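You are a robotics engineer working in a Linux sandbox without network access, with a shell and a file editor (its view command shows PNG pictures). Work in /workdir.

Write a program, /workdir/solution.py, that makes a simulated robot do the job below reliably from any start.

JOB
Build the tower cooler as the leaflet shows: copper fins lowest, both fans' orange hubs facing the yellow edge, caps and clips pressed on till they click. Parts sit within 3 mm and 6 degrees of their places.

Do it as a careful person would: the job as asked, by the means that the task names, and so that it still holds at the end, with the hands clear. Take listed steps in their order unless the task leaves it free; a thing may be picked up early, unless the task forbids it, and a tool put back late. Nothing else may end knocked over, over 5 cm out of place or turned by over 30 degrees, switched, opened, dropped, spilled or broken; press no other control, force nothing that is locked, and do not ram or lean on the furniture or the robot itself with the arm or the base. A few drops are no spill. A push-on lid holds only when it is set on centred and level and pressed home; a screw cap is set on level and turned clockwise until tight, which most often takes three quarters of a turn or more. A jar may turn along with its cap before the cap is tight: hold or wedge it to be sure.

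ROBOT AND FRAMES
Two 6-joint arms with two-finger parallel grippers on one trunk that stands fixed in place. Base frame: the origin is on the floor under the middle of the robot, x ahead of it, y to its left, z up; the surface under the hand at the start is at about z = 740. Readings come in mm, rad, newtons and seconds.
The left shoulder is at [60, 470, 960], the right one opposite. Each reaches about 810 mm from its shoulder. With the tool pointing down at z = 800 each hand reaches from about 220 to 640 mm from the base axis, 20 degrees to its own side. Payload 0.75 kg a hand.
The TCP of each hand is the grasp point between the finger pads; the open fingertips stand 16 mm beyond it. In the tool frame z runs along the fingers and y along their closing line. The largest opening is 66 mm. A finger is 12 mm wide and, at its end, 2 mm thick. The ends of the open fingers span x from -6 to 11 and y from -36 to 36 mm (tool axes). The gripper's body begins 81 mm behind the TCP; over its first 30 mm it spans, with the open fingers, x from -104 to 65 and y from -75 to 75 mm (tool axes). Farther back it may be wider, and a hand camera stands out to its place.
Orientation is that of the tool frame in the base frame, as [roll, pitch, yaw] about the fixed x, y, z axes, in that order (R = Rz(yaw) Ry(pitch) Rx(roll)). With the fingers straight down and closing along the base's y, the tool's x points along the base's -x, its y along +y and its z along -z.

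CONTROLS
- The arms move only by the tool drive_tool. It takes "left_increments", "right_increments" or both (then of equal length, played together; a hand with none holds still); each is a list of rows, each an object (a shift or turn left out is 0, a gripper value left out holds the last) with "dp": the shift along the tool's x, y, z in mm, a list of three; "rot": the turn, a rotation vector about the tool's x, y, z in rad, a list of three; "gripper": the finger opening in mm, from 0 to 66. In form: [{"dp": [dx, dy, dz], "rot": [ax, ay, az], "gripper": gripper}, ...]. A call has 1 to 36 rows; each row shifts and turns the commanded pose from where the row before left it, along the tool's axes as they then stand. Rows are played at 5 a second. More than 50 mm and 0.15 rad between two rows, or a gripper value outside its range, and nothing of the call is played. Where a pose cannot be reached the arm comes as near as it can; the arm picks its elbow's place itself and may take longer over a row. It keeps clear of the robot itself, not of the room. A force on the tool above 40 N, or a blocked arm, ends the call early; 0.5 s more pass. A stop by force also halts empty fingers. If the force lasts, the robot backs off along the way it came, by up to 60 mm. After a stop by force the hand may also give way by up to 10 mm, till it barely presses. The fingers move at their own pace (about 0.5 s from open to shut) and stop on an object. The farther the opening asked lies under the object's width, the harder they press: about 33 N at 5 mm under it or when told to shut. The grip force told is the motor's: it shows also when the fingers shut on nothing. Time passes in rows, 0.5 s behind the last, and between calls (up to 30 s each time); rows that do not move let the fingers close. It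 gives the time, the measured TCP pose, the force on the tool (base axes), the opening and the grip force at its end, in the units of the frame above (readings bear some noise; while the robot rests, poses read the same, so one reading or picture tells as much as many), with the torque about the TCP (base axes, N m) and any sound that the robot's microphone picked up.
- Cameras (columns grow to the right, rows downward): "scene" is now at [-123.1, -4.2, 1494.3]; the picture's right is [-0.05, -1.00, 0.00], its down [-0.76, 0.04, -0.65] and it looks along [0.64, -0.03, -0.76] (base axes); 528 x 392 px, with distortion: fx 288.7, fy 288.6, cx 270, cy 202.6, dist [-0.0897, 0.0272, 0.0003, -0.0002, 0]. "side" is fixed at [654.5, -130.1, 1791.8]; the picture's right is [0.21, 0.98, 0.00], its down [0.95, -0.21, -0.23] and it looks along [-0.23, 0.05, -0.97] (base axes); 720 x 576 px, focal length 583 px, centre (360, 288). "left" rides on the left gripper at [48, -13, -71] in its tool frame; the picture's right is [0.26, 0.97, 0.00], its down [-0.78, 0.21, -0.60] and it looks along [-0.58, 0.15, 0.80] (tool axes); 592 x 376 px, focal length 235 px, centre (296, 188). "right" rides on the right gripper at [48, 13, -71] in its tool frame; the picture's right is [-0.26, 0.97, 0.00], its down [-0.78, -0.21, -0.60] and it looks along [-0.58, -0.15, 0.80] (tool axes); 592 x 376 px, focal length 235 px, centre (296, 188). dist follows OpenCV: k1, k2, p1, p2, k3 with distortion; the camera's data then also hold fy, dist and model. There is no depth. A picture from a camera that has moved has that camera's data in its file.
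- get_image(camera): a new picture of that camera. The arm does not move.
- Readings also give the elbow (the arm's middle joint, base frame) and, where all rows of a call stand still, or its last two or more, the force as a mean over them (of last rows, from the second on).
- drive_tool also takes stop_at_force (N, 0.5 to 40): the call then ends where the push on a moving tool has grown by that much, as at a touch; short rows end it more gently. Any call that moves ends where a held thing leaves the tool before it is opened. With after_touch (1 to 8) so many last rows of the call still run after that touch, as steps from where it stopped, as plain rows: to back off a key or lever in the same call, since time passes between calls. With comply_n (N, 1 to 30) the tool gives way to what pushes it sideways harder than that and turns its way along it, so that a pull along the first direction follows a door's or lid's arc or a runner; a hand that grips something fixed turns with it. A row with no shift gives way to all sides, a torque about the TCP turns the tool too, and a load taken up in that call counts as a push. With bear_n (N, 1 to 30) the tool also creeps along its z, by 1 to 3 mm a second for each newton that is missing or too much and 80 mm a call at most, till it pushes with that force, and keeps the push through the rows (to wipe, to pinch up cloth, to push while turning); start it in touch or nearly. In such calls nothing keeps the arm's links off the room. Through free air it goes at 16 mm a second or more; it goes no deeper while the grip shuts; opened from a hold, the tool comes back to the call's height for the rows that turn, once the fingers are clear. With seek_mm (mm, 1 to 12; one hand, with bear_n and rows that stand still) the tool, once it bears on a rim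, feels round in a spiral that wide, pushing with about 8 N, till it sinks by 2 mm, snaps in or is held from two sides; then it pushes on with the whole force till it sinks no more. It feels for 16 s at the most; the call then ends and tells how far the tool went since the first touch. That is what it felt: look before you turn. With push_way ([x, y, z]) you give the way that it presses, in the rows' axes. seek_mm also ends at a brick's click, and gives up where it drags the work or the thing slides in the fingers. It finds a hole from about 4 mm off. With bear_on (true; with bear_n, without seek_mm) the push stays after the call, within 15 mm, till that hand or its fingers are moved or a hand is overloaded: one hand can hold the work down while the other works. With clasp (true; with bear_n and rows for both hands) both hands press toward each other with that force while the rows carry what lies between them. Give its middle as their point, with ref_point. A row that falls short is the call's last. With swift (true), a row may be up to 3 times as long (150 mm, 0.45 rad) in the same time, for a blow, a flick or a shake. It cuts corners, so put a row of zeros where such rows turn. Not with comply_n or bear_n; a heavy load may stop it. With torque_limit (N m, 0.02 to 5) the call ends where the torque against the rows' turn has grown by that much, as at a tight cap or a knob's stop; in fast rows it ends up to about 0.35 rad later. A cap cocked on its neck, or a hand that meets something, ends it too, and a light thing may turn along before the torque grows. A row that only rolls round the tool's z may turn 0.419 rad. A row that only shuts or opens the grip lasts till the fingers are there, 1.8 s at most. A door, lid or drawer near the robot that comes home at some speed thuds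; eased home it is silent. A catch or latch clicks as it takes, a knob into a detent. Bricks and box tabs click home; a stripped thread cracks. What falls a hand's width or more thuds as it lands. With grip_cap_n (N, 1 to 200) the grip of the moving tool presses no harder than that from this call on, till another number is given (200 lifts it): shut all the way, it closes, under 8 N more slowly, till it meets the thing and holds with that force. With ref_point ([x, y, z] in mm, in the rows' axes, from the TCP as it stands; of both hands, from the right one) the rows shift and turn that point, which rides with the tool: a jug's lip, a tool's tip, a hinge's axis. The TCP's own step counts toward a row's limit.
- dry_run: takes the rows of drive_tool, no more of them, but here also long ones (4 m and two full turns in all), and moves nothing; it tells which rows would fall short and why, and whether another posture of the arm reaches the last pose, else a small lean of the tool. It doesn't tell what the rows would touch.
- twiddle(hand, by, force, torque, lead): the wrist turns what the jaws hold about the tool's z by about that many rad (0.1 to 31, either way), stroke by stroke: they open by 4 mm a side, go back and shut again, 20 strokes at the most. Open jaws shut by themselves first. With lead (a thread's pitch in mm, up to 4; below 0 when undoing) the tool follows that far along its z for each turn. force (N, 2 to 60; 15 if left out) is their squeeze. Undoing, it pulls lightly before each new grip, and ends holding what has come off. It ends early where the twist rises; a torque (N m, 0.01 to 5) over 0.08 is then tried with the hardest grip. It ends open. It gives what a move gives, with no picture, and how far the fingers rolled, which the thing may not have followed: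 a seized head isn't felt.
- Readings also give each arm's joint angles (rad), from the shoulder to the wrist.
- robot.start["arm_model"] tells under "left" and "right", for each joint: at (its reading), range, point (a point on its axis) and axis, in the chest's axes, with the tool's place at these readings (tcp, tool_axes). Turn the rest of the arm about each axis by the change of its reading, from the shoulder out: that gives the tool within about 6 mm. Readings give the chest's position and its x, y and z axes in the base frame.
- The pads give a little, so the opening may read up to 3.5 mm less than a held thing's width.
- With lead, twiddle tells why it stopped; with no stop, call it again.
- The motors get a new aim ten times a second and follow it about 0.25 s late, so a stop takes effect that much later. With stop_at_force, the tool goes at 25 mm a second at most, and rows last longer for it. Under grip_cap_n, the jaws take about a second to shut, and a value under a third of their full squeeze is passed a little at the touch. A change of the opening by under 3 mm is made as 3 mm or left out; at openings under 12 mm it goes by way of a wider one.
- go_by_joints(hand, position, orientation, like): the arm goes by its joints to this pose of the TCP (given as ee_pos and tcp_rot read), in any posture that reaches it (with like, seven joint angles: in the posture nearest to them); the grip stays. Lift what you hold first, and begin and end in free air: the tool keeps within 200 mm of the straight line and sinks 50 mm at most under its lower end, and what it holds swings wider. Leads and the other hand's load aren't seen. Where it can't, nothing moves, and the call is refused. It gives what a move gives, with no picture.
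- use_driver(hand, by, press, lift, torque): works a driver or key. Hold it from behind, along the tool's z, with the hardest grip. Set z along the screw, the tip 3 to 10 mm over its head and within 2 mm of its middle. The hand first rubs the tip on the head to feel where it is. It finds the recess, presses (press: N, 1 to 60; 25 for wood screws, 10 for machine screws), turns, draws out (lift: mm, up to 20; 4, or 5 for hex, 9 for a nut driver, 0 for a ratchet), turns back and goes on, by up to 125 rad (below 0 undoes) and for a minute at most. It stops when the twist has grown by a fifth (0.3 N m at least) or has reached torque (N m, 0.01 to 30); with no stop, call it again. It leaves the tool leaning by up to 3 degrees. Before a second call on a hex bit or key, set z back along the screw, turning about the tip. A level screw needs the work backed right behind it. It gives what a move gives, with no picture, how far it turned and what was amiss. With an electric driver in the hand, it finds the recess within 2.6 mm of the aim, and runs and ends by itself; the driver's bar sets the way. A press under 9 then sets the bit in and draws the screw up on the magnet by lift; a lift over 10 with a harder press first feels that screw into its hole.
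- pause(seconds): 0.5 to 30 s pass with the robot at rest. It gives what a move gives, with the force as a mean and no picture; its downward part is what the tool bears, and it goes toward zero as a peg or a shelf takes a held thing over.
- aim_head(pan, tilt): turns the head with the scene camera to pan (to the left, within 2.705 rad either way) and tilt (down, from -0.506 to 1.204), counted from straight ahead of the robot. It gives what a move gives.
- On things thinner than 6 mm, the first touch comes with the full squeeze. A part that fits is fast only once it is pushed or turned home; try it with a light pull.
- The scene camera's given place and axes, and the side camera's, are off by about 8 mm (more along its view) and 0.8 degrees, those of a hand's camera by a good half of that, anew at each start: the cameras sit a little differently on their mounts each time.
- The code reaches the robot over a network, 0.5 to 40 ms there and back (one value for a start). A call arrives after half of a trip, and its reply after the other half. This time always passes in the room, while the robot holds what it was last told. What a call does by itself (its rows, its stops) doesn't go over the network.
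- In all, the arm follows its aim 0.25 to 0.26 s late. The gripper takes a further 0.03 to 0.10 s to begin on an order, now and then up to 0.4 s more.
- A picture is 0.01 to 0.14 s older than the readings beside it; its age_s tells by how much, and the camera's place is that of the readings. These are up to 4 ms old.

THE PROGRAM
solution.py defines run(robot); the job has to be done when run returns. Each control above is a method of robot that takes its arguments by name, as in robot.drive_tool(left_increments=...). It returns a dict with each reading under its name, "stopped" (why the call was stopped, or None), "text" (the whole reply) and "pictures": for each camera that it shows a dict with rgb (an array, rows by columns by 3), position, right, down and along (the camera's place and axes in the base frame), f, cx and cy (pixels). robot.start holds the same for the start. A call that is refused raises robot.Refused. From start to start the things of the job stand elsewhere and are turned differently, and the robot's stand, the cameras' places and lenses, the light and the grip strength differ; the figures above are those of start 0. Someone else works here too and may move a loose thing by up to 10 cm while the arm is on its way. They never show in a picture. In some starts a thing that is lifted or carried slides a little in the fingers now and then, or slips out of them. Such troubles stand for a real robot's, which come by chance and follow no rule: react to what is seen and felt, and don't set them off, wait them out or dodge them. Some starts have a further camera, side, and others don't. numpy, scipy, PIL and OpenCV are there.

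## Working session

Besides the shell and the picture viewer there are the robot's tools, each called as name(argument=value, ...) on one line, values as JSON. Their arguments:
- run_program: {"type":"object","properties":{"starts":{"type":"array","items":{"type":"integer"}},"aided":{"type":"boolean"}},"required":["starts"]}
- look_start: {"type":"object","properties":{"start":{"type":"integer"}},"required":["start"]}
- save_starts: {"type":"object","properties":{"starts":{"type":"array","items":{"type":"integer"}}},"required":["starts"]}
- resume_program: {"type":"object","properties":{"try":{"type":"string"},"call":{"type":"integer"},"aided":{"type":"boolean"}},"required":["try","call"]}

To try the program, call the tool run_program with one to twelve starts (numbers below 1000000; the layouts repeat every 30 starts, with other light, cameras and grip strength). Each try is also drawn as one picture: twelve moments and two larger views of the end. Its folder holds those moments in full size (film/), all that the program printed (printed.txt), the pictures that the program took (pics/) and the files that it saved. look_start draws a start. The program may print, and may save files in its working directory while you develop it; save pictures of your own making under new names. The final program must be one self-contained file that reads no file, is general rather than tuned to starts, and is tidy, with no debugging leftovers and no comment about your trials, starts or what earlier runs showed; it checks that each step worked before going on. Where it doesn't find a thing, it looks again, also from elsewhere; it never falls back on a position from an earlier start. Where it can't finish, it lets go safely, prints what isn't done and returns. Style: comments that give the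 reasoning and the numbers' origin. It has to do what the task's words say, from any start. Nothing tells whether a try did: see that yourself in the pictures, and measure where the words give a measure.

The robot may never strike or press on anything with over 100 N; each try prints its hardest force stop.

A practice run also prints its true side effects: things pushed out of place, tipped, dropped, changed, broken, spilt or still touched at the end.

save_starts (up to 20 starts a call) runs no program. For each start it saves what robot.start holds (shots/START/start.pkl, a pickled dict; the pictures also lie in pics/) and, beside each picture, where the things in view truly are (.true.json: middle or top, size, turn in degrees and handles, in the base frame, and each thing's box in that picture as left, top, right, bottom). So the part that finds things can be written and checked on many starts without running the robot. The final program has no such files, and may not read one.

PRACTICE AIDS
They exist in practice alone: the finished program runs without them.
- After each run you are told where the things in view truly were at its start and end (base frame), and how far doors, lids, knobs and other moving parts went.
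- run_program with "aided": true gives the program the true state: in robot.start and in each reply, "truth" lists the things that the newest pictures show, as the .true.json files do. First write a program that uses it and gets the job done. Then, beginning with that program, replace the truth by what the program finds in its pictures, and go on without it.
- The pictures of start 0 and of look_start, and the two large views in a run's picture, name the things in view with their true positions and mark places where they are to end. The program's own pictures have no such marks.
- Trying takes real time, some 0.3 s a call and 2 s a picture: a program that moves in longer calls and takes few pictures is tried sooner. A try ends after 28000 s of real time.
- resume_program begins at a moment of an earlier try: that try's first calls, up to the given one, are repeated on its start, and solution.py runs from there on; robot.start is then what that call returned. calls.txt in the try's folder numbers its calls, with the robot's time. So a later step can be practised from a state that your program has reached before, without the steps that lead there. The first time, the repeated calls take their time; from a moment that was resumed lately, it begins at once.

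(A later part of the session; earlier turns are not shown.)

```bash
cd /workdir; cat src/f_sight.py src/g_world.py
```

```text
# ======================================================================================
# Sighting parts anywhere in a picture: colours propose, edges decide.
# ======================================================================================
MAT = np.array([83.0, 142.0, 148.0])    # the mat's usual colour serves as the white balance


@functools.lru_cache(1)
def colours(picture):
    """Masks by name.  Hue is in degrees, saturation runs to 1 and value to 255."""
    def split(rgb):
        h, s, v = cv2.split(cv2.cvtColor(rgb, cv2.COLOR_RGB2HSV))
        return h, s, v, (h > 165) & (h < 200) & (s > 0.3) & (v > 50) & (picture.blind == 0)

    rgb = picture.image
    mat = split(rgb)[3]
    if mat.sum() > 1500:
        rgb = (rgb * MAT / np.median(rgb[mat], axis=0)).astype(np.float32)
    h, s, v, mat = split(rgb)
    warmth = (rgb[..., 0] - rgb[..., 2]) / (v + 1)
    copper = (h >= 11) & (h < 34) & (s > 0.38) & (v > 45)
    dark = (v < 55) | ((v < 110) & (s < 0.3))
    return {"mat": mat, "copper": copper, "dark": dark, "frame": dark | copper,
            "red": ((h > 340) | (h < 11)) & (s > 0.35) & (v > 45),
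            "yellow": (h > 38) & (h < 75) & (s > 0.42) & (v > 110),
            "blue": (h > 208) & (h < 245) & (s > 0.42) & (v > 55),
            "pale": (v > 125) & (s < 0.25) & (warmth < 0.1)}


def ring(x, y, z):
    points = lattice(np.linspace(-x, x, 6), np.linspace(-y, y, 5), z)
    return points[(np.abs(points[:, 0]) == x) | (np.abs(points[:, 1]) == y)]


def plate_paint(colour):
    return [(colour, True, lattice((-34, -25, -8, 8, 25, 34), (-16, -5, 5, 16), PLATE)), (colour, False, ring(47, 29, 4))]


# For each kind: (colour, whether it must be there or must not, points in the part's frame).
PAINT = {
    "copper": plate_paint("copper"), "aluminium": plate_paint("pale"), "cover": plate_paint("blue"),
    "cradle": [("pale", True, lattice((-38, -10, 10, 38), (-45, -18, 18, 45), 17)), ("pale", False, ring(53, 60, 11))],
    "core": [("copper", True, lattice((-32, 0, 32), (-13, 13), BLOCK_TOP)),
             ("yellow", True, lattice(np.linspace(-54, 54, 7), -51.5, 16)),
             ("dark", True, lattice((-57, 57), (-38, 34, 47), 16))],
    "fan": [("frame", True, np.vstack([lattice((-35, -18, 0, 18, 35), (-8, 8), 78), lattice((-35, 35), (-8, 8), (4, 14, 66))])),
            ("frame", False, np.vstack([ring(46, 18, 82), ring(46, 18, 0)]))],
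    "clip": [("red", True, np.vstack([lattice(0, np.linspace(-47, 47, 7), 20), lattice(0, 0, (4, 8, 12))])),
             ("red", False, np.vstack([lattice(0, (-45, -25, 0, 25, 45), 33), lattice(0, (-30, -18, 18, 30), 6)]))]}
# How each kind is found lying: packs lie on pegs in a tray, a clip on its side, where the
# socket props it up by 6 degrees.  Each is (pose, turn after which it looks the same).
RESTS = {"copper": (shift(z=TABLE + 15), np.pi), "aluminium": (shift(z=TABLE + 15), np.pi),
         "cover": (shift(z=TABLE), np.pi), "cradle": (shift(z=TABLE), np.pi), "core": (shift(z=TABLE), 2 * np.pi),
         "fan": (shift(z=TABLE), np.pi), "clip": (shift(z=TABLE + 10) @ turn(y=96 * DEG), 2 * np.pi)}
# And how else it may lie after a fall.
LEANING = [(turn(x=40 * DEG), 2 * np.pi), (turn(y=40 * DEG), 2 * np.pi)]
TUMBLES = {"fan": [(turn(x=90 * DEG), np.pi / 2), LEANING[0]], "clip": [(np.eye(4), np.pi), (turn(y=np.pi), np.pi)],
           "cradle": [(turn(x=np.pi), np.pi), (turn(x=90 * DEG), 2 * np.pi), (turn(y=90 * DEG), 2 * np.pi), *LEANING],
           **dict.fromkeys(PLATES, [(turn(x=90 * DEG), np.pi), *LEANING])}
Lie = collections.namedtuple("Lie", "rest period paint")
# The least share of edges and agreement of colours at which a sighting is believed.
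PROOF = {"core": (0.66, 0.7), "cradle": (0.73, 0.72), "copper": (0.76, 0.8), "aluminium": (0.75, 0.82),
         "cover": (0.75, 0.8), "fan": (0.65, 0.7), "clip": (0.64, 0.82)}
BENCH = lattice(np.arange(170, 800, 4), np.arange(-640, 520, 4), 0)


def painted(picture, patches, pose, slides=np.zeros((1, 3))):
    """For each slide of the pose, how well each patch agrees; what is out of sight counts half."""
    scores = []
    for colour, wanted, points in patches:
        pixels = picture.project(carry(pose, points) + slides[:, None])
        scores.append(np.where(picture.shows(pixels), picture.at(colours(picture)[colour], pixels) == wanted, 0.5).mean(1))
    return np.array(scores)


def lies_of(kind):
    """The ways in which a part can lie, the usual one first."""
    lies, inside = [Lie(*RESTS[kind], PAINT[kind])], PAINT[kind][0]
    for axes, period in TUMBLES.get(kind, ()):
        x, y, z = np.ptp(corners_of(kind, axes), axis=0) / 2
        rest = shift(*(TABLE + z) * UP - centre_of(kind, axes)) @ axes
        around = np.vstack([ring(x + 6, y + 6, height) for height in (TABLE, TABLE + 2 * z)])
        lies.append(Lie(rest, period, [inside, (inside[0], False, carry(inv(rest), around))]))
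    return lies


def proposals(picture, lie, least, places):
    """Poses at these places at which the colours look like a part that lies this way, best first."""
    (colour, _, points), found = lie.paint[0], []
    pixels = picture.project(places + (0, 0, carry(lie.rest, points)[:, 2].max()))
    seeds = places[picture.shows(pixels) & picture.at(cv2.dilate(colours(picture)[colour].astype(np.uint8), np.ones((3, 3))) > 0, pixels)]
    for yaw in np.arange(0, lie.period - 0.01, 10 * DEG):
        pose = turn(z=yaw) @ lie.rest
        middle = shift(*-carry(pose, points).mean(0)[:2]) @ pose
        slides = seeds[painted(picture, [(colour, True, points[::3])], middle, seeds)[0] > 0.65]
        scores = painted(picture, lie.paint, middle, slides)
        good = (scores[0] > 0.7) & (scores.min(0) > 0.45) & (scores.mean(0) > least)
        found += [(score, slide, middle) for score, slide in zip(scores.mean(0)[good], slides[good])]
    found.sort(key=lambda item: -item[0])
    kept = []
    for score, slide, middle in found:
        if len(kept) < 7 and all(norm(slide - other) > 24 for other, _ in kept):
            kept.append((slide, shift(*slide) @ middle))
    return [pose for _, pose in kept]


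def turned(pose, angle, about=(0, 0, 0)):
    """The pose turned about the vertical through one of its points."""
    pivot = carry(pose, about)
    return shift(*pivot) @ turn(z=angle) @ shift(*-pivot) @ pose


def convincing(picture, kind, fit):
    """Whether enough of a part's edges were found.  Seen edge-on, a plate would match any straight edge."""
    return fit.share > PROOF[kind][0] and (kind not in PLATES or abs(unit(carry(inv(fit.pose), picture.eye))[2]) > 0.2)


def sighted(picture, kind, lie, tumbled=False, places=BENCH):
    """Fits for the parts of a kind that the picture shows well.  What has tumbled may lie higher
    or lower than it should, or lean on something."""
    shape, least_paint, found = SHAPES[kind], PROOF[kind][1], []
    spread, tilts = (8, 15, 8, 0.15, 0.15, 0.15) if kind == "clip" else (15, 15, 8, 0.03, 0.03, 0.15), [(0, 0)]
    if tumbled:
        spread, least_paint = (15, 15, 15, 0.25, 0.25, 0.25), least_paint - 0.08
        tilts += [(0.3, 0), (-0.3, 0), (0, 0.25), (0, -0.25)]
    for pose in proposals(picture, lie, least_paint - 0.04, places):
        pivot = pose @ inv(lie.rest) @ shift(*centre_of(kind, lie.rest))
        starts = [pivot @ turn(*tilt, a * DEG) @ inv(pivot) @ pose for a in (-8, 0, 8) for tilt in tilts]
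        fit = picture.find(shape, starts, 7, spread, keep=1 + len(tilts))
        if tumbled:
            fit = picture.fit(shape, fit.pose, spread)
        in_view = fit.seen / picture.edges_of(shape, fit.pose, whole=True)[:, 13].sum()
        if convincing(picture, kind, fit) and in_view > 0.55 and painted(picture, lie.paint, fit.pose).mean() > least_paint:
            found.append(fit)
    return found


def distinct(fits, place):
    """The fits, best first, less those whose place(pose) is that of a better one."""
    fits = sorted(fits, key=lambda fit: -fit.merit)
    return [fit for k, fit in enumerate(fits) if all(norm(place(fit.pose) - place(better.pose)) > 22 for better in fits[:k])]


def parts_in(picture):
    """(kind, fit) for all that lies as usual."""
    return ([(kind, fit) for kind in PROOF for fit in distinct(sighted(picture, kind, lies_of(kind)[0]), lambda pose: pose[:3, 3])]
            + [("cap", fit) for fit in caps_in(picture)])


def colour_votes(pictures, kind, points, others):
    """For each point in space, from -0.5 to 1, how well the pictures agree that a part of this kind is there.
    Where one of the other things (shape, pose) appears, a picture says little."""
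    votes = 0
    for picture in pictures:
        pixels, masks = picture.project(points), colours(picture)
        known = np.bitwise_or.reduce([picture.outline(shape, pose, 2) for shape, pose in others])
        vote = np.where(masks[PAINT[kind][0][0]], 1 - 0.6 * known, np.where(masks["mat"], -2, known - 1.0))
        votes = votes + picture.shows(pixels) * picture.at(vote, pixels) / len(pictures)
    votes[points[:, 2] < TABLE - 3] = -1
    for shape, pose in others:
        near = np.flatnonzero(norm(points[:, :2] - pose[:2, 3], axis=1) < 90)
        votes[near[shape.depth(carry(inv(pose), points[near])) > 2]] = -1
    return np.maximum(votes, -0.5)


def carved(pictures, kind, place, others):
    """A few poses within 180 mm of a place, at any slant, at which a part fills the space that has its colour in all
    the pictures, and has none of that space around its rim.  Space is cut into cubes of 6 mm for this."""
    low, size = np.r_[place[:2] - 180, TABLE - 12], np.array([61, 61, 34])
    votes = colour_votes(pictures, kind, low + 6.0 * np.indices(size).reshape(3, -1).T, others).reshape(size)
    centre, half = centre_of(kind, np.eye(4)), np.ptp(corners_of(kind, np.eye(4)), axis=0) / 2
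    thin, five = half.argmin(), np.linspace(-1, 1, 5)
    inside = PAINT[kind][0][2] - centre if kind == "clip" else half * lattice(*((-0.5, 0.5) if k == thin else 0.88 * five for k in range(3)))
    rim = lattice(*(0 if k == thin else five for k in range(3)))
    rim = (half + 9) * rim[np.abs(rim).max(1) == 1]
    weights = np.r_[np.full(len(inside), 1 / len(inside)), np.full(len(rim), -0.5 / len(rim))]
    flat, around = [turn(y=np.pi / 2), turn(x=np.pi / 2), np.eye(4)][thin], np.arange(0, 360, 15)
    turns = [turn(z=a * DEG) @ turn(x=b * DEG) @ turn(z=c * DEG) @ flat for a, b, c in lattice(around, around[:7], around) if b or not a]
    padded = np.pad(votes, 16, constant_values=-0.5)
    strides = np.array(padded.strides) // padded.itemsize
    steps = np.rint([carry(T, np.vstack([inside, rim])) / 6 for T in turns]).astype(int) @ strides
    density, found, kept = gaussian_filter(np.maximum(votes, 0), 2), [], []
    for _ in range(3):
        peak = np.unravel_index(density.argmax(), size)
        density[tuple(slice(max(k - 5, 0), k + 6) for k in peak)] = 0
        for cell in np.clip(peak + lattice(*[range(-2, 3)] * 3).astype(int), 0, size - 1):
            scores = padded.ravel()[steps + (cell + 16) @ strides] @ weights
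            found += [(scores[k], shift(*low + 6 * cell) @ turns[k]) for k in np.argsort(-scores)[:6]]
    for _, pose in sorted(found, key=lambda item: -item[0]):
        if len(kept) < 5 and all(cKDTree(carry(other, rim)).query(carry(pose, rim))[0].max() > 16 for other in kept):
            kept.append(pose)
    return [pose @ shift(*-centre) for pose in kept]


def caps_in(picture, grounds=()):
    """Fits for the pale blobs of a cap's size, on the bench or on one of the grounds (shape, pose).
    Each pins down only the line of sight."""
    pale = colours(picture)["pale"].astype(np.uint8)
    count, labels, stats, middles = cv2.connectedComponentsWithStats(pale)
    thickness = cv2.distanceTransform(pale, cv2.DIST_L2, 5)
    found = []
    for i in np.flatnonzero(stats[1:, cv2.CC_STAT_AREA] > 10) + 1:
        x, y, w, h, area = stats[i]
        place = picture.on_plane(middles[i], TABLE + 12)
        for shape, pose in grounds:
            ray = np.linspace(picture.eye, place, 200)
            hits = ray[shape.depth(carry(inv(pose), ray - 10 * UP)) > 0]
            place = hits[0] if len(hits) else place
        sight = place - picture.eye
        scale = sight @ picture.camera[:3, 2] / picture.focal                 # mm per pixel
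        size = area * scale ** 2 * (unit(sight) @ picture.camera[:3, 2])      # a cap shows 113 to 180 square mm
        radius = thickness[y:y + h, x:x + w][labels[y:y + h, x:x + w] == i].max() * scale
        if (65 < size < 300 and radius > 3.8 and area > 0.5 * w * h and picture.shows(np.array([[x, y], [x + w, y + h]])).all()
                and (place[:2] > BENCH[0, :2]).all() and (place[:2] < BENCH[-1, :2]).all()):
            info = np.zeros((6, 6))
            info[:3, :3] = (np.eye(3) - np.outer(unit(sight), unit(sight))) / (1.0 + scale) ** 2
            found.append(Fit(shift(*place - 10 * UP), info, 0.8, 1.0))
    return found


def tilt_of(pose):
    """Degrees: 0 for what is upright, 90 for what lies on its side, 180 for what is upside down."""
    return 90 * round(lean(pose) / (90 * DEG))


def cap_at(place, tilt, yaw=0.0):
    """The pose of a cap with its middle at this place."""
    return shift(*place) @ turn(z=yaw) @ turn(y=tilt * DEG) @ shift(z=-6)


def on_mat(kind, tilt):
    """How a part rests on the mat, upright or with this tilt."""
    if kind == "cap":
        return cap_at((0, 0, TABLE + 6), tilt)
    return shift(z=TABLE + 7.7) @ turn(y=96 * DEG) if kind == "clip" and tilt else shift(z=TABLE)


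def grounded(kind, pose):
    """The pose with the lowest face square on the mat, if it is within 15 degrees and 8 mm of that; else None."""
    up = pose[2, :3]
    square = pose @ turn(*np.cross(np.sign(up) * (np.abs(up) > np.cos(15 * DEG)), up))
    square = shift(*(centre_of(kind, pose) - centre_of(kind, square))[:2], TABLE - corners_of(kind, square)[:, 2].min()) @ square
    near = np.abs(up).max() > np.cos(15 * DEG) and abs(centre_of(kind, square) - centre_of(kind, pose))[2] < 8
    return square if near and kind != "clip" else None


def cap_merit(picture, fit):
    """From above, a cap on its side is nearly a square.  But its highlights run along its
    axis, and its open end is dark."""
    pose, eye = fit.pose, carry(inv(fit.pose), picture.eye) - (0, 0, 6)
    facing = unit(eye)[2]
    grey = picture.image.sum(2)
    side = carry(pose, 6 * unit(eye * (1, 1, 0)) + lattice((-2, 0, 2), (-2, 0, 2), (3, 5, 7, 9)))
    axis = unit(picture.project(side[0] + pose[:3, 2]) - picture.project(side[0]))
    slopes = np.stack([picture.at(slope, picture.project(side)).sum(1) for slope in picture.slopes], 1)
    stripes = 1 - 2 * ((slopes @ axis) ** 2).sum() / ((slopes ** 2).sum() + 1) if abs(facing) < 0.7 else 0.0
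    end = 12.3 * (facing > 0)
    centre = picture.at(grey, picture.project(carry(pose, lattice((-1, 1), (-1, 1), end)))).mean()
    rim = picture.at(grey, picture.project(carry(pose, np.c_[circle(0, 0, 4.4), np.full(20, end)]))).mean()
    hole = np.clip((0.85 - centre / (rim + 1)) / 0.15, -1, 1) if abs(facing) > 0.4 else 0.0
    return fit.share + 0.12 * min(stripes, 0.3) - 0.1 * np.sign(facing) * hole


def cap_near(picture, expected, reach):
    """The fit of a cap near the expected one, however it lies."""
    shape, place, fits = SHAPES["cap"], carry(expected, (0, 0, 6)), []
    yaw = heading(expected, 1) - np.pi / 2
    for tilt, turns in ((0, 1), (180, 1), (90, 12)):
        spread = (8, 8, 8, 0.3 if tilt == 90 else 0.01, 0.01, 0.01)
        for pose in picture.search(shape, [cap_at(place, tilt, yaw + k * np.pi / 6) for k in range(turns)], reach, keep=1 + turns):
            fits.append(picture.fit(shape, pose, spread, (2.5, 1.5, 1.2)))
    fit = max(fits, key=lambda fit: cap_merit(picture, fit) + 0.06 * (fit.pose[:3, 2] @ expected[:3, 2] > 0.8))
    # So small a thing tells its distance badly, but it rests as expected, on the mat, or on a plate 8 mm thick.
    pixel, tilt, yaw = picture.project(carry(fit.pose, (0, 0, 6))), tilt_of(fit.pose), heading(fit.pose, 1) - np.pi / 2
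    spread = (0.3, 5, 5, 0.1, 0.01, 0.01) if tilt == 90 else (5, 5, 0.3, 0.01, 0.01, 0.01)
    fits = [picture.fit(shape, cap_at(picture.on_plane(pixel, z), tilt, yaw), spread, (1.5, 1.2)) for z in (place[2], TABLE + 6, TABLE + 14)]
    print("   heights", [round(fit.share, 2) for fit in fits], round(place[2] - TABLE - 6))
    return max(fits, key=lambda fit: fit.share + 0.04 * (fit is fits[0]))


def hub_vote(picture, pose, screens):
    """Positive if this fan's orange hub is on its -y face, negative if on the other; 0 if the
    picture cannot tell."""
    eye = carry(inv(pose), picture.eye) - (0, 0, 40)
    side = np.sign(eye[1])
    facing = (abs(eye[1]) - 12.5) / norm(eye)
    points = carry(pose, lattice((-5, 0, 5), 12 * side, (35, 40, 45)))
    pixels = picture.project(points)
    hidden = any(shape.hides(carry(inv(T), picture.eye), carry(inv(T), points)).any() for shape, T in screens)
    if facing < 0.15 or hidden or not picture.shows(pixels).all():
        return 0.0
    orange = picture.at(colours(picture)["copper"], pixels).mean()
    return -side * facing * (2 * orange - 0.5)
# ======================================================================================
# The bench: where the parts lie.  The same sightings teach the arms' errors, because a part
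# that lies still has to appear in one place, level, from every posture of both arms.
# ======================================================================================
COUNTS = {"core": 1, "cradle": 1, "cover": 1, "copper": 2, "aluminium": 4, "fan": 2, "clip": 2, "cap": 4}
ERROR_SPREAD = np.array([0.012, 0.012, 0.012, 0.035, 0.03, 0.07, 6, 3, 4, 1, 1, 1, 0.005, 0.005, 0.005])
READING_SPREAD = np.array([0.4, 0.4, 0.4, 0.004, 0.004, 0.004])     # what these errors leave unexplained
HALF_TURN = turn(z=np.pi)


class Sighting:
    def __init__(self, picture, kind, fit, screens=()):
        self.arm, self.q, self.kind, self.share, self.merit = picture.arm, picture.q, kind, fit.share, fit.merit
        self.seen = inv(picture.camera) @ fit.pose
        self.hub = hub_vote(picture, fit.pose, screens) if kind == "fan" else 0.0
        self.misfit = 0.0       # against the other sightings of the part: the sum of six squared deviations
        # Blur makes a part look a little larger or smaller, so its distance is less sure than the fit says.
        along = np.r_[carry(inv(fit.pose), picture.eye), 0, 0, 0] * 0.012
        self.variance = inv(fit.info + np.diag([1e-4] * 3 + [1.0] * 3)) + np.outer(along, along)

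    @property
    def pose(self):
        return self.arm.pose_at(self.q) @ self.arm.mount @ self.seen

    def turn_like(self, pose):
        """All but the core look the same after half a turn, and a cap after any."""
        if self.kind == "cap":
            self.seen = self.seen @ turn(z=heading(pose) - heading(self.pose))
        elif self.kind != "core" and self.pose[:3, 0] @ pose[:3, 0] < 0:
            flip = np.array([-1, -1, 1, -1, -1, 1])
            self.seen, self.hub, self.variance = self.seen @ HALF_TURN, -self.hub, self.variance * np.outer(flip, flip)

    def linearise(self, pose):
        """The miss against this pose, and its change with each of the arm's errors."""
        frames = [shift(*self.arm.errors[6:9]) @ T for T in self.arm.chain(self.q + self.arm.errors[:6])]
        here = frames[-1] @ step(self.arm.errors[9:]) @ self.arm.mount @ self.seen
        axes = np.array([T[:3, k] for T, k in zip(frames, JOINT_AXES)] + list(frames[-1][:3, :3].T))
        pivots = np.array([T[:3, 3] for T in frames[:6] + frames[-1:] * 3])
        turns = np.c_[np.cross(axes, here[:3, 3] - pivots), axes]
        shifts = np.c_[np.vstack([np.eye(3), axes[6:]]), np.zeros((6, 3))]
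        twists = np.vstack([turns[:6], shifts, turns[6:]])
        return offset(pose, here), (twists.reshape(-1, 3) @ pose[:3, :3]).reshape(-1, 6).T


class Stay:
    """A part's time in one place, with the sightings of it there."""

    def __init__(self, kind, pose, sightings=()):
        self.kind, self.pose, self.sightings = kind, pose, list(sightings)
        self.rest = shift(z=TABLE + 3) if kind == "cap" else RESTS[kind][0]     # a pose with its height and tilt
        self.flat = kind not in ("cap", "clip")     # whether those are sure, as it lies on the mat or on its pegs
        self.failed = []                            # the hand's poses, in its frame, that did not take it

    def lay(self, pose, flat, rest=None):
        self.pose, self.rest, self.flat, self.failed = pose, pose if rest is None else rest, flat, []

    def resting(self):
        """The pose, put back to the known height and tilt; one picture tells those too poorly."""
        pose = self.pose @ turn(*np.cross(self.rest[2, :3], self.pose[2, :3]))
        return shift(z=self.rest[2, 3] - pose[2, 3]) @ pose

    @property
    def evidence(self):
        return sum(s.share - 0.55 for s in self.sightings)

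    @property
    def hub(self):
        return sum(s.hub for s in self.sightings)

    @property
    def doubtful(self):
        """It takes two or three sightings to be sure of a part, and a sight of a fan's face."""
        return self.evidence < 0.6 or (self.kind == "fan" and abs(self.hub) < 0.3 and not self.awkward)

    @property
    def sunken(self):
        """Whether it would reach deeper into the bench than a picture errs."""
        return corners_of(self.kind, self.pose)[:, 2].min() < TABLE - 7

    @property
    def awkward(self):
        """Whether it lies so that no grip suits it."""
        return self.kind != "cap" and (lean(self.pose) > 120 * DEG if self.kind == "clip" else lean(self.pose) > 40 * DEG)

    def settle(self):
        """Round the pose off to the way that the part must be lying."""
        if self.hub < 0:
            self.pose = self.pose @ HALF_TURN
        above = self.pose[2, 3] - TABLE
        if self.kind == "cap" and above < 12.5:       # on the mat, or on something 8 mm thick
            self.pose = level(self.pose, TABLE + 8 * (above > 3.8))
        elif self.kind != "cap" and not self.flat:
            if self.kind == "fan":      # it is the same on each of its edges
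                self.pose = max((self.pose @ FAN_FACE @ turn(z=k * np.pi / 2) @ inv(FAN_FACE) for k in range(4)), key=lambda pose: pose[2, 2])
            rests = [on_mat(self.kind, tilt_of(self.pose))] + [lie.rest for lie in lies_of(self.kind) if self.kind != "clip"]
            rests = [rest for rest in rests if (np.abs(self.pose[2] - rest[2]) < (0.05, 0.04, 0.12, 3.5)).all()]
            self.lay(self.pose, bool(rests), *rests[:1])
            self.pose = self.resting()

    def rest_error(self):
        """How far the pose is from lying as expected, in deviations, and the derivative."""
        up = self.pose[2, :3]
        tilt = 0.003 if self.flat or self.kind == "cap" else 0.07 if self.kind == "clip" else 0.3
        spread = np.array([tilt, tilt, tilt, 1.0 if self.flat else 10.0])
        J = np.zeros((4, 6))
        J[:3, 3:], J[3, :3] = np.cross(np.eye(3), up), up
        return (self.pose[2] - self.rest[2]) / spread, J / spread[:, None]


def adjust(arms, stays, rounds=4):
    """Least squares over the stays' poses and the errors of both arms or none; outliers fade out."""
    size = 15 * len(arms) + 6 * len(stays)
    for _ in range(rounds):
        H, g = np.zeros((size, size)), np.zeros(size)
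        for k, arm in enumerate(arms):
            own = np.arange(15 * k, 15 * k + 15)
            H[own, own] += ERROR_SPREAD ** -2
            g[own] += arm.errors / ERROR_SPREAD ** 2
        for k, stay in enumerate(stays):
            own = 15 * len(arms) + np.arange(6 * k, 6 * k + 6)
            miss, J = stay.rest_error()
            H[np.ix_(own, own)] += J.T @ J + 1e-6 * np.eye(6)
            g[own] += J.T @ miss
            for s in stay.sightings:
                s.turn_like(stay.pose)
                miss, J = s.linearise(stay.pose)
                W = inv(s.variance + J[:, 9:] * READING_SPREAD ** 2 @ J[:, 9:].T)
                s.misfit = miss @ W @ miss
                W /= 1 + s.misfit / 10
                J, both = (np.c_[J, -np.eye(6)], np.r_[15 * arms.index(s.arm) + np.arange(15), own]) if arms else (-np.eye(6), own)
                H[np.ix_(both, both)] += J.T @ W @ J
                g[both] += J.T @ W @ miss
        change = -np.linalg.solve(H, g)
        for k, arm in enumerate(arms):
            arm.errors = arm.errors + change[15 * k:15 * k + 15]
        for stay, d in zip(stays, change[15 * len(arms):].reshape(-1, 6)):
            stay.pose = stay.pose @ step(d)


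def consensus(views):
    """The stay on which most views of one part agree, however it may lie.  A view is a list of
    the sightings that one picture allows; its poorer ones count for less."""
    stays, worth = [], {s: s.merit / max(other.merit for other in view) - 0.7 for view in views for s in view}
    for seed in list(worth)[::-1]:
        axis = seed.pose[:3, 2]
        stay = Stay(seed.kind, seed.pose, [max(view, key=lambda s: s.pose[:3, 2] @ axis + worth[s]) for view in views if view])
        stay.lay(stay.pose, False)
        adjust([], [stay])
        stay.sightings = [s for s in stay.sightings if s.misfit < 50]
        adjust([], [stay])
        stays.append(stay)
    return max(stays, key=lambda stay: sum(map(worth.get, stay.sightings)) + 0.1 * stay.evidence - stay.sunken)


def grouped(sightings, gate):
    """Sightings of one kind that agree within gate(kind) become one stay."""
    stays = []
    for s in sorted(sightings, key=lambda s: -s.share):
        pose = s.pose
        if s.kind != "clip":        # along the line of sight to the height at which it should be
            eye, height = (s.arm.pose_at(s.q) @ s.arm.mount)[:3, 3], Stay(s.kind, pose).rest[2, 3]
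            pose = shift(*eye + (pose[:3, 3] - eye) * (height - eye[2]) / (pose[2, 3] - eye[2])) @ turn(z=heading(pose))
        period = 2 * np.pi if s.kind in ("core", "clip") else np.pi
        near = [(norm(stay.pose[:2, 3] - pose[:2, 3]), k) for k, stay in enumerate(stays) if stay.kind == s.kind
                and (s.kind == "cap" or abs(wrap(heading(stay.pose, 1) - heading(pose, 1), period)) < 0.35)]
        if near and min(near)[0] < gate(s.kind):
            stays[min(near)[1]].sightings.append(s)
        else:
            stays.append(Stay(s.kind, pose, [s]))
    return stays


def reconciled(arms, sightings):
    """Before the arms are known, only the parts that exist once can be matched between pictures."""
    sure = [s for s in sightings if s.kind not in ("fan", "cap", "clip")]
    adjust(arms, grouped(sure, lambda kind: 90 if COUNTS[kind] == 1 else 0), 6)
    adjust(arms, grouped(sure, lambda kind: 25))
    stays = grouped(sightings, lambda kind: 11 if kind == "cap" else 15)
    adjust(arms, stays)
    return stays
```

```bash
cd /workdir; cat src/h_bench.py
```

```text
# Views that cover the bench: (x, y, the way the camera looks).  The second set looks from other
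# sides, for what the first one missed.
VIEWS = [{"right": [(300, -110, 0.2), (420, -110, 0.2), (540, -110, 0.2), (670, -110, 0.2), (670, -380, 0.2), (540, -380, 0.2),
                    (420, -380, 0.2), (300, -380, 0.2), (400, -270, 1.7), (450, -80, 1.7), (520, -380, -1.2)],
          "left": [(300, 170, -0.2), (420, 170, -0.2), (540, 170, -0.2), (620, 60, -0.2), (400, 20, -1.8), (430, 250, 1.0)]},
         {"right": [(x, y, yaw) for y, yaw in ((-480, -1.0), (-330, 1.2), (-180, -0.6), (-30, 1.2)) for x in (290, 430, 570, 690)],
          "left": [(x, y, yaw) for y, yaw in ((300, -1.2), (120, 0.6)) for x in (300, 450, 600)]}]
CELL = BENCH[1, 0] - BENCH[0, 0]
GRID = len(set(BENCH[:, 1])), len(set(BENCH[:, 0]))
NOWHERE = np.zeros(GRID, bool)


def cells(points):
    """Row and column of the bench's grid under each point."""
    index = np.clip(np.rint((points[..., 1::-1] - BENCH[0, 1::-1]) / CELL), 0, np.subtract(GRID, 1)).astype(int)
    return index[..., 0], index[..., 1]


def footprint(kind, pose, margin=0.0):
    """The grid cells under a part."""
    mask = np.zeros(GRID, np.uint8)
    cv2.fillConvexPoly(mask, cv2.convexHull(np.array(cells(corners_of(kind, pose))[::-1], np.int32).T.copy()), 1)
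    return cv2.dilate(mask, cv2.getStructuringElement(cv2.MORPH_ELLIPSE, (2 * round(margin / CELL) + 1,) * 2)) > 0


def middle(part):
    return centre_of(part.kind, part.pose)


def believed(stays):
    """The best attested stays of each kind.  Larger parts go first, and what would stand
    inside one of them is some detail of it."""
    chosen = []
    for kind, count in COUNTS.items():
        taken = np.zeros(GRID, bool)
        for part in chosen:
            if part.kind != "cover" or kind == "fan":
                taken |= footprint(part.kind, part.pose, 20 if kind == "fan" and part.kind in PACKS else 0)
        candidates = [s for s in stays if s.kind == kind and (kind == "clip" or not taken[cells(middle(s))])]
        chosen += sorted(candidates, key=lambda s: -s.evidence)[:count]
    return chosen


class Bench:
    """The parts that are still loose, the tower, and where the mat is bare."""

    def __init__(self, robot):
        self.arms = [Arm(robot, "left"), Arm(robot, "right")]
        self.loose = []
        self.lost = []                  # parts that are not where they were
        self.core = None
        self.sited = False              # whether the core stands where it is to be built on
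        self.built = []                 # (kind, pose on the core) of what has been put on
        self.tower = SHAPES["core"]
        self.mat = np.zeros(GRID, bool)

    def other(self, arm):
        return self.arms[arm is self.arms[0]]

    def shape_of(self, part):
        return self.tower if part is self.core else SHAPES[part.kind]

    def standing(self, but=None):
        return [part for part in self.loose + [self.core] if part not in (None, but)]

    def add_to_tower(self, kind, seat):
        """The more play a part has on the tower, the less its edges say about where the rods are."""
        self.built.append((kind, seat))
        self.tower = Shape().add(self.tower).add(SHAPES[kind], seat, {"cap": 1.0, "cover": 0.5, "cradle": 0.5}.get(kind, 0.1))

    def take_away(self, part):
        """What lay with bare mat all round it leaves bare mat."""
        self.loose.remove(part)
        under = footprint(part.kind, part.pose, 12 if part.kind == "fan" else 8)
        around = footprint(part.kind, part.pose, 20) & ~under
        for other in self.standing():
            around &= ~footprint(other.kind, other.pose, 8)
        if around.any() and self.mat[around].mean() > 0.85:
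            self.mat |= under

    def lose(self, part):
        """Note that a part has to be looked for; returns the trouble to be raised."""
        if part in self.loose:
            self.take_away(part)
        self.lost.append(part)
        return Trouble("the %s is not where it was" % part.kind)

    def note_mat(self, picture):
        pixels = picture.project(BENCH + TABLE * UP)
        bare = cv2.erode(colours(picture)["mat"].astype(np.uint8), np.ones((2, 2), np.uint8))
        self.mat |= (picture.shows(pixels) & (picture.at(bare, pixels) > 0)).reshape(GRID)

    @property
    def brink(self):
        """The x beyond which nothing bounces off the bench if it is dropped: 130 mm behind the mat's front edge."""
        return BENCH[0, 0] + CELL * np.argmax(self.mat.mean(0) > 0.3) + 130

    def look(self, arm):
        picture = arm.look()
        self.note_mat(picture)
        return picture

    def view(self, arm, target, distance, yaw=None):
        """A picture of a place, or None if the arm cannot get one."""
        pose = arm.viewpoint(np.asarray(target, float), distance, yaw)
        if pose is not None and arm.load is None:
            self.other(arm).park()
            arm.travel(pose, grip=0)
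            return arm.look()

    def nearest_arm(self, place):
        return min(self.arms, key=lambda arm: (arm.load is not None, norm(place - arm.shoulder)))

    def closer_views(self, part, k):
        """Two views from either side of a part; the larger k, the more from the side."""
        place = middle(part)
        arm = self.nearest_arm(place)
        if part.kind == "fan" and k and not part.awkward:       # its faces show best at the wide picture's ends
            outward = np.arctan2(*(place - arm.shoulder)[1::-1])
            return [(arm, place + side * (60 + 30 * k) * part.pose[:3, 1], 250, outward + wrap(heading(part.pose) - outward, np.pi)) for side in (-1, 1)]
        return [(arm, place + side * 50 * part.pose[:3, level_axis(part.pose)], 260, side * (0.4 + 0.5 * k)) for side in (-1, 1)]

    def wide_views(self, views):
        return [(arm, (x, y, TABLE), 370, yaw) for arm in self.arms[::-1] for x, y, yaw in views[arm.side]]

    # ---- finding everything
    def survey(self):
        """Look over the whole bench, and again closely at whatever stays doubtful."""
        pictures, sightings = [], []

        def take(views):
            for picture in filter(None, (self.view(*view) for view in views)):
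                pictures.append(copy.copy(picture))     # without the large maps that are made next
                sightings.extend(Sighting(picture, kind, fit) for kind, fit in parts_in(picture))
            return believed(reconciled(self.arms, sightings))

        for views in VIEWS:
            parts = take(self.wide_views(views))
            for k in range(3):
                closer = [view for part in parts if part.doubtful for view in self.closer_views(part, k)]
                parts = take(closer) if closer else parts
            if len(parts) == sum(COUNTS.values()) and not any(part.doubtful for part in parts):
                break
        while pictures:
            picture = pictures.pop()
            picture.camera = picture.arm.pose_at(picture.q) @ picture.arm.mount
            self.note_mat(picture)
        for part in parts:
            print("   survey", part.kind, part.pose[:3, 3], round(lean(part.pose) / DEG), round(part.evidence, 2), round(part.hub, 2))
            part.settle()
            if part.kind == "cap" and any(p.kind == "cover" and footprint(p.kind, p.pose)[cells(middle(part))] for p in parts):
                part.pose = level(part.pose, TABLE + PLATE)
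        # What has not been seen is searched for one by one, beginning in the middle of the bench.
        self.lost = [Stay(kind, shift(450, -100, TABLE)) for kind in COUNTS for _ in range(COUNTS[kind] - sum(p.kind == kind for p in parts))]
        self.core = next(part for part in parts + self.lost if part.kind == "core")
        self.loose = [part for part in parts if part is not self.core]

    # ---- finding one part again
    def screens_for(self, part):
        """(shape, pose) of what may hide some of a part."""
        return [(self.shape_of(p), p.pose) for p in self.standing(part) if norm(p.pose[:3, 3] - part.pose[:3, 3]) < 160]

    def unaccounted(self, part, pose):
        """Whether what was seen at this pose can be this part: it is not one that is known, or some detail of one."""
        place, (apart, clear) = centre_of(part.kind, pose), (8, 3) if part.kind == "cap" else (14, 0)
        return corners_of(part.kind, pose)[:, 2].min() > TABLE - 20 and all(
            norm(middle(p) - place) > apart if p.kind == part.kind else self.shape_of(p).depth(carry(inv(p.pose), place[None]))[0] < -clear
            for p in self.standing(part))

    def strays(self, picture, part):
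        """Sightings of this part's kind, however it lies, that no known part accounts for."""
        kind, others = part.kind, self.standing(part)
        tower = [(self.tower, self.core.pose)] * (part is not self.core)

        def unknown(fit):
            return self.unaccounted(part, fit.pose)

        if kind == "cap":       # a sighting does not tell its height, so the known caps are blanked out
            for pose in [p.pose for p in others if p.kind == kind] + [self.core.pose @ seat for k, seat in self.built if k == kind]:
                picture.blind |= picture.outline(SHAPES[kind], pose, 2)
            fits = sorted(caps_in(picture, tower), key=lambda fit: norm((fit.pose - part.pose)[:2, 3]))
            return [Sighting(picture, kind, fit) for fit in fits]
        fits = list(filter(unknown, sighted(picture, kind, lies_of(kind)[0])))
        if not any(fit.share > 0.85 for fit in fits):
            # It may lie on the tower; or against or under something, and have no outline on that side.
            on_tower, blanked = BENCH[norm((BENCH - self.core.pose[:3, 3])[:, :2], axis=1) < 75], copy.copy(picture)
            blanked.blind = np.bitwise_or.reduce([picture.blind] + [picture.outline(self.shape_of(p), p.pose, 2) for p in others])
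            for view, rise, places in ((picture, 0, BENCH), (picture, 40, on_tower), (picture, 100, on_tower), (blanked, 0, BENCH)):
                for lie in lies_of(kind):
                    fits += filter(unknown, sighted(view, kind, lie._replace(rest=shift(z=rise) @ lie.rest), True, places))
        return [Sighting(picture, kind, fit, tower) for fit in distinct(fits, lambda pose: centre_of(kind, pose))]

    def sight_again(self, picture, part, stay):
        """The sightings of a lost part near where it was last seen: from some sides a clip or a
        cradle looks much the same whichever way up it is."""
        if part.kind == "cap":
            misses = [(norm(picture.project(s.pose[:3, 3]) - picture.project(stay.pose[:3, 3])), s) for s in self.strays(picture, part)]
            return [s for miss, s in sorted(misses, key=lambda item: item[0])[:1] if miss < 25]

        def fit_from(pose, spread):
            starts = [turned(pose, a * DEG, centre) for a in (-6, 0, 6)]
            fit = picture.find(SHAPES[part.kind], starts, 20, spread, screens, 5)
            return picture.fit(SHAPES[part.kind], fit.pose, spread, screens=screens)

        def fit_turned(x, y):
            fit = fit_from(stay.pose @ shift(*centre) @ turn(x * DEG, y * DEG) @ shift(*-centre), (15, 15, 15, 0.15, 0.15, 0.15))
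            square = grounded(part.kind, fit.pose)
            if square is not None:      # that is how most things come to rest, so it is believed if it fits about as well
                other = fit_from(square, prior_in(inv(square)[:3, :3], (15, 15, 2, 0.008, 0.008, 0.15)))
                fit = other if other.share > fit.share - 0.04 else fit
            return fit if convincing(picture, part.kind, fit) and fit.seen > 50 else None

        screens, centre, fits = self.screens_for(stay) if part is not self.core else (), centre_of(part.kind, np.eye(4)), []
        for roll in {"clip": (0, 90, 180, 270), "cradle": (0, 180)}.get(part.kind, (0,)):
            fits += filter(None, [fit_turned(0, roll)])
            if part.kind not in ("core", "clip") and not any(fit.share > 0.85 and fit.seen > 150 for fit in fits):
                # What leans on something may have been taken for upright, or the other way round.
                leaning = filter(None, (fit_turned(x, roll + y) for x, y in ((30, 0), (-30, 0), (0, 30), (0, -30))))
                fits += sorted(leaning, key=lambda fit: fit.merit)[-1:]
        return [Sighting(picture, part.kind, fit, screens) for fit in fits]

    def examine(self, part, views):
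        """Whether further views bear out these (lists of sightings) of a lost part; if so it gets its new pose."""
        stay = consensus(views)
        for k in range(3):
            for picture in filter(None, (self.view(*view) for view in self.closer_views(stay, k))):
                views.append(self.sight_again(picture, part, stay))
                stay = consensus(views)
            print("   examine", part.kind, middle(stay), round(lean(stay.pose) / DEG), [[(round(s.share, 2), s in stay.sightings) for s in v] for v in views], round(stay.hub, 2))
            if len(stay.sightings) <= k + 1:
                return False
            if not stay.doubtful:
                break
        if stay.doubtful or stay.sunken or not self.unaccounted(part, stay.pose):
            return False
        stay.settle()
        part.pose, part.flat, part.rest = stay.pose, stay.flat, stay.rest
        return True

    def look_for(self, part, views, tried):
        """Whether one of these views shows a lost part.  No place is tried more than twice."""
        for picture in filter(None, (self.view(*view) for view in views)):
            self.note_mat(picture)
            if part is self.core and self.built:        # its colours are covered up by now
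                if self.measure(picture, part, 110, range(-40, 41, 10), least=0.6):
                    return True
                continue
            for sighting in self.strays(picture, part):
                if sum(norm(centre_of(part.kind, sighting.pose) - place) < 25 for place in tried) < 2:
                    tried.append(centre_of(part.kind, sighting.pose))
                    if self.examine(part, [[sighting] + self.sight_again(picture, part, Stay(part.kind, sighting.pose))]):
                        return True
        return False

    def look_round(self, part, place):
        """Whether slanting views from all round a place, taken together, show a lost part.
        One picture alone seldom tells how something leans."""
        views = [(self.nearest_arm(place), place + side * carry(turn(z=yaw), (0, 130, 0)), 320, yaw) for yaw in (0.8, 0, -0.8) for side in (-1, 1)]
        pictures = list(filter(None, (self.view(*view) for view in views)))
        poses = carved(pictures, part.kind, place, [(self.shape_of(p), p.pose) for p in self.standing()]) if pictures else ()
        options = [[self.sight_again(picture, part, Stay(part.kind, pose)) for picture in pictures] for pose in poses]
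        options = [(consensus(views), views) for views in options if any(views)]
        options.sort(key=lambda option: -sum(s.merit for s in option[0].sightings))
        print("   round", [(middle(stay).round(), round(lean(stay.pose) / DEG), len(stay.sightings), round(stay.evidence, 2)) for stay, _ in options])
        return any(self.examine(part, views) for stay, views in options[:3] if len(stay.sightings) > 1 and self.unaccounted(part, stay.pose))

    def find_again(self, part, everywhere=True):
        """Look for a lost part, first around its last place; whether it was found."""
        last, tried = part.pose[:3, 3] * (1, 1, 0) + TABLE * UP, []
        found = (self.look_for(part, [(self.nearest_arm(last), last, 340, yaw) for yaw in (None, 1.0, -1.0)], tried)
                 or everywhere and (part.kind not in ("core", "cap") and self.look_round(part, last)
                                    or self.look_for(part, [view for views in VIEWS for view in self.wide_views(views)], tried)))
        self.loose += [part] * (found and part is not self.core)
        return found

    # ---- finding one part exactly
    def measure(self, picture, part, reach, turns=(0,), screens=(), least=0.5):
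        """Update a part's pose from a picture, if at least this share of its edges is found."""
        screens = list(screens) + self.screens_for(part)
        if part.kind == "cap":
            fit = cap_near(picture, part.pose, reach)
        else:
            start, spread = part.resting(), (10, 10, 1.5, 0.004, 0.004, 0.1) if part.flat else (10, 10, 2.5, 0.025, 0.025, 0.1)
            fit = picture.find(self.shape_of(part), [turned(start, a * DEG) for a in turns], reach, prior_in(inv(start)[:3, :3], spread), screens)
        print("   measure", part.kind, round(fit.share, 2), round(fit.seen), offset(part.pose, fit.pose) * (1, 1, 1, 57, 57, 57),
              "" if part.kind == "cap" else painted(picture, PAINT[part.kind], fit.pose)[:, 0])
        if fit.share > least:
            part.pose = fit.pose
        return fit.share > least
```

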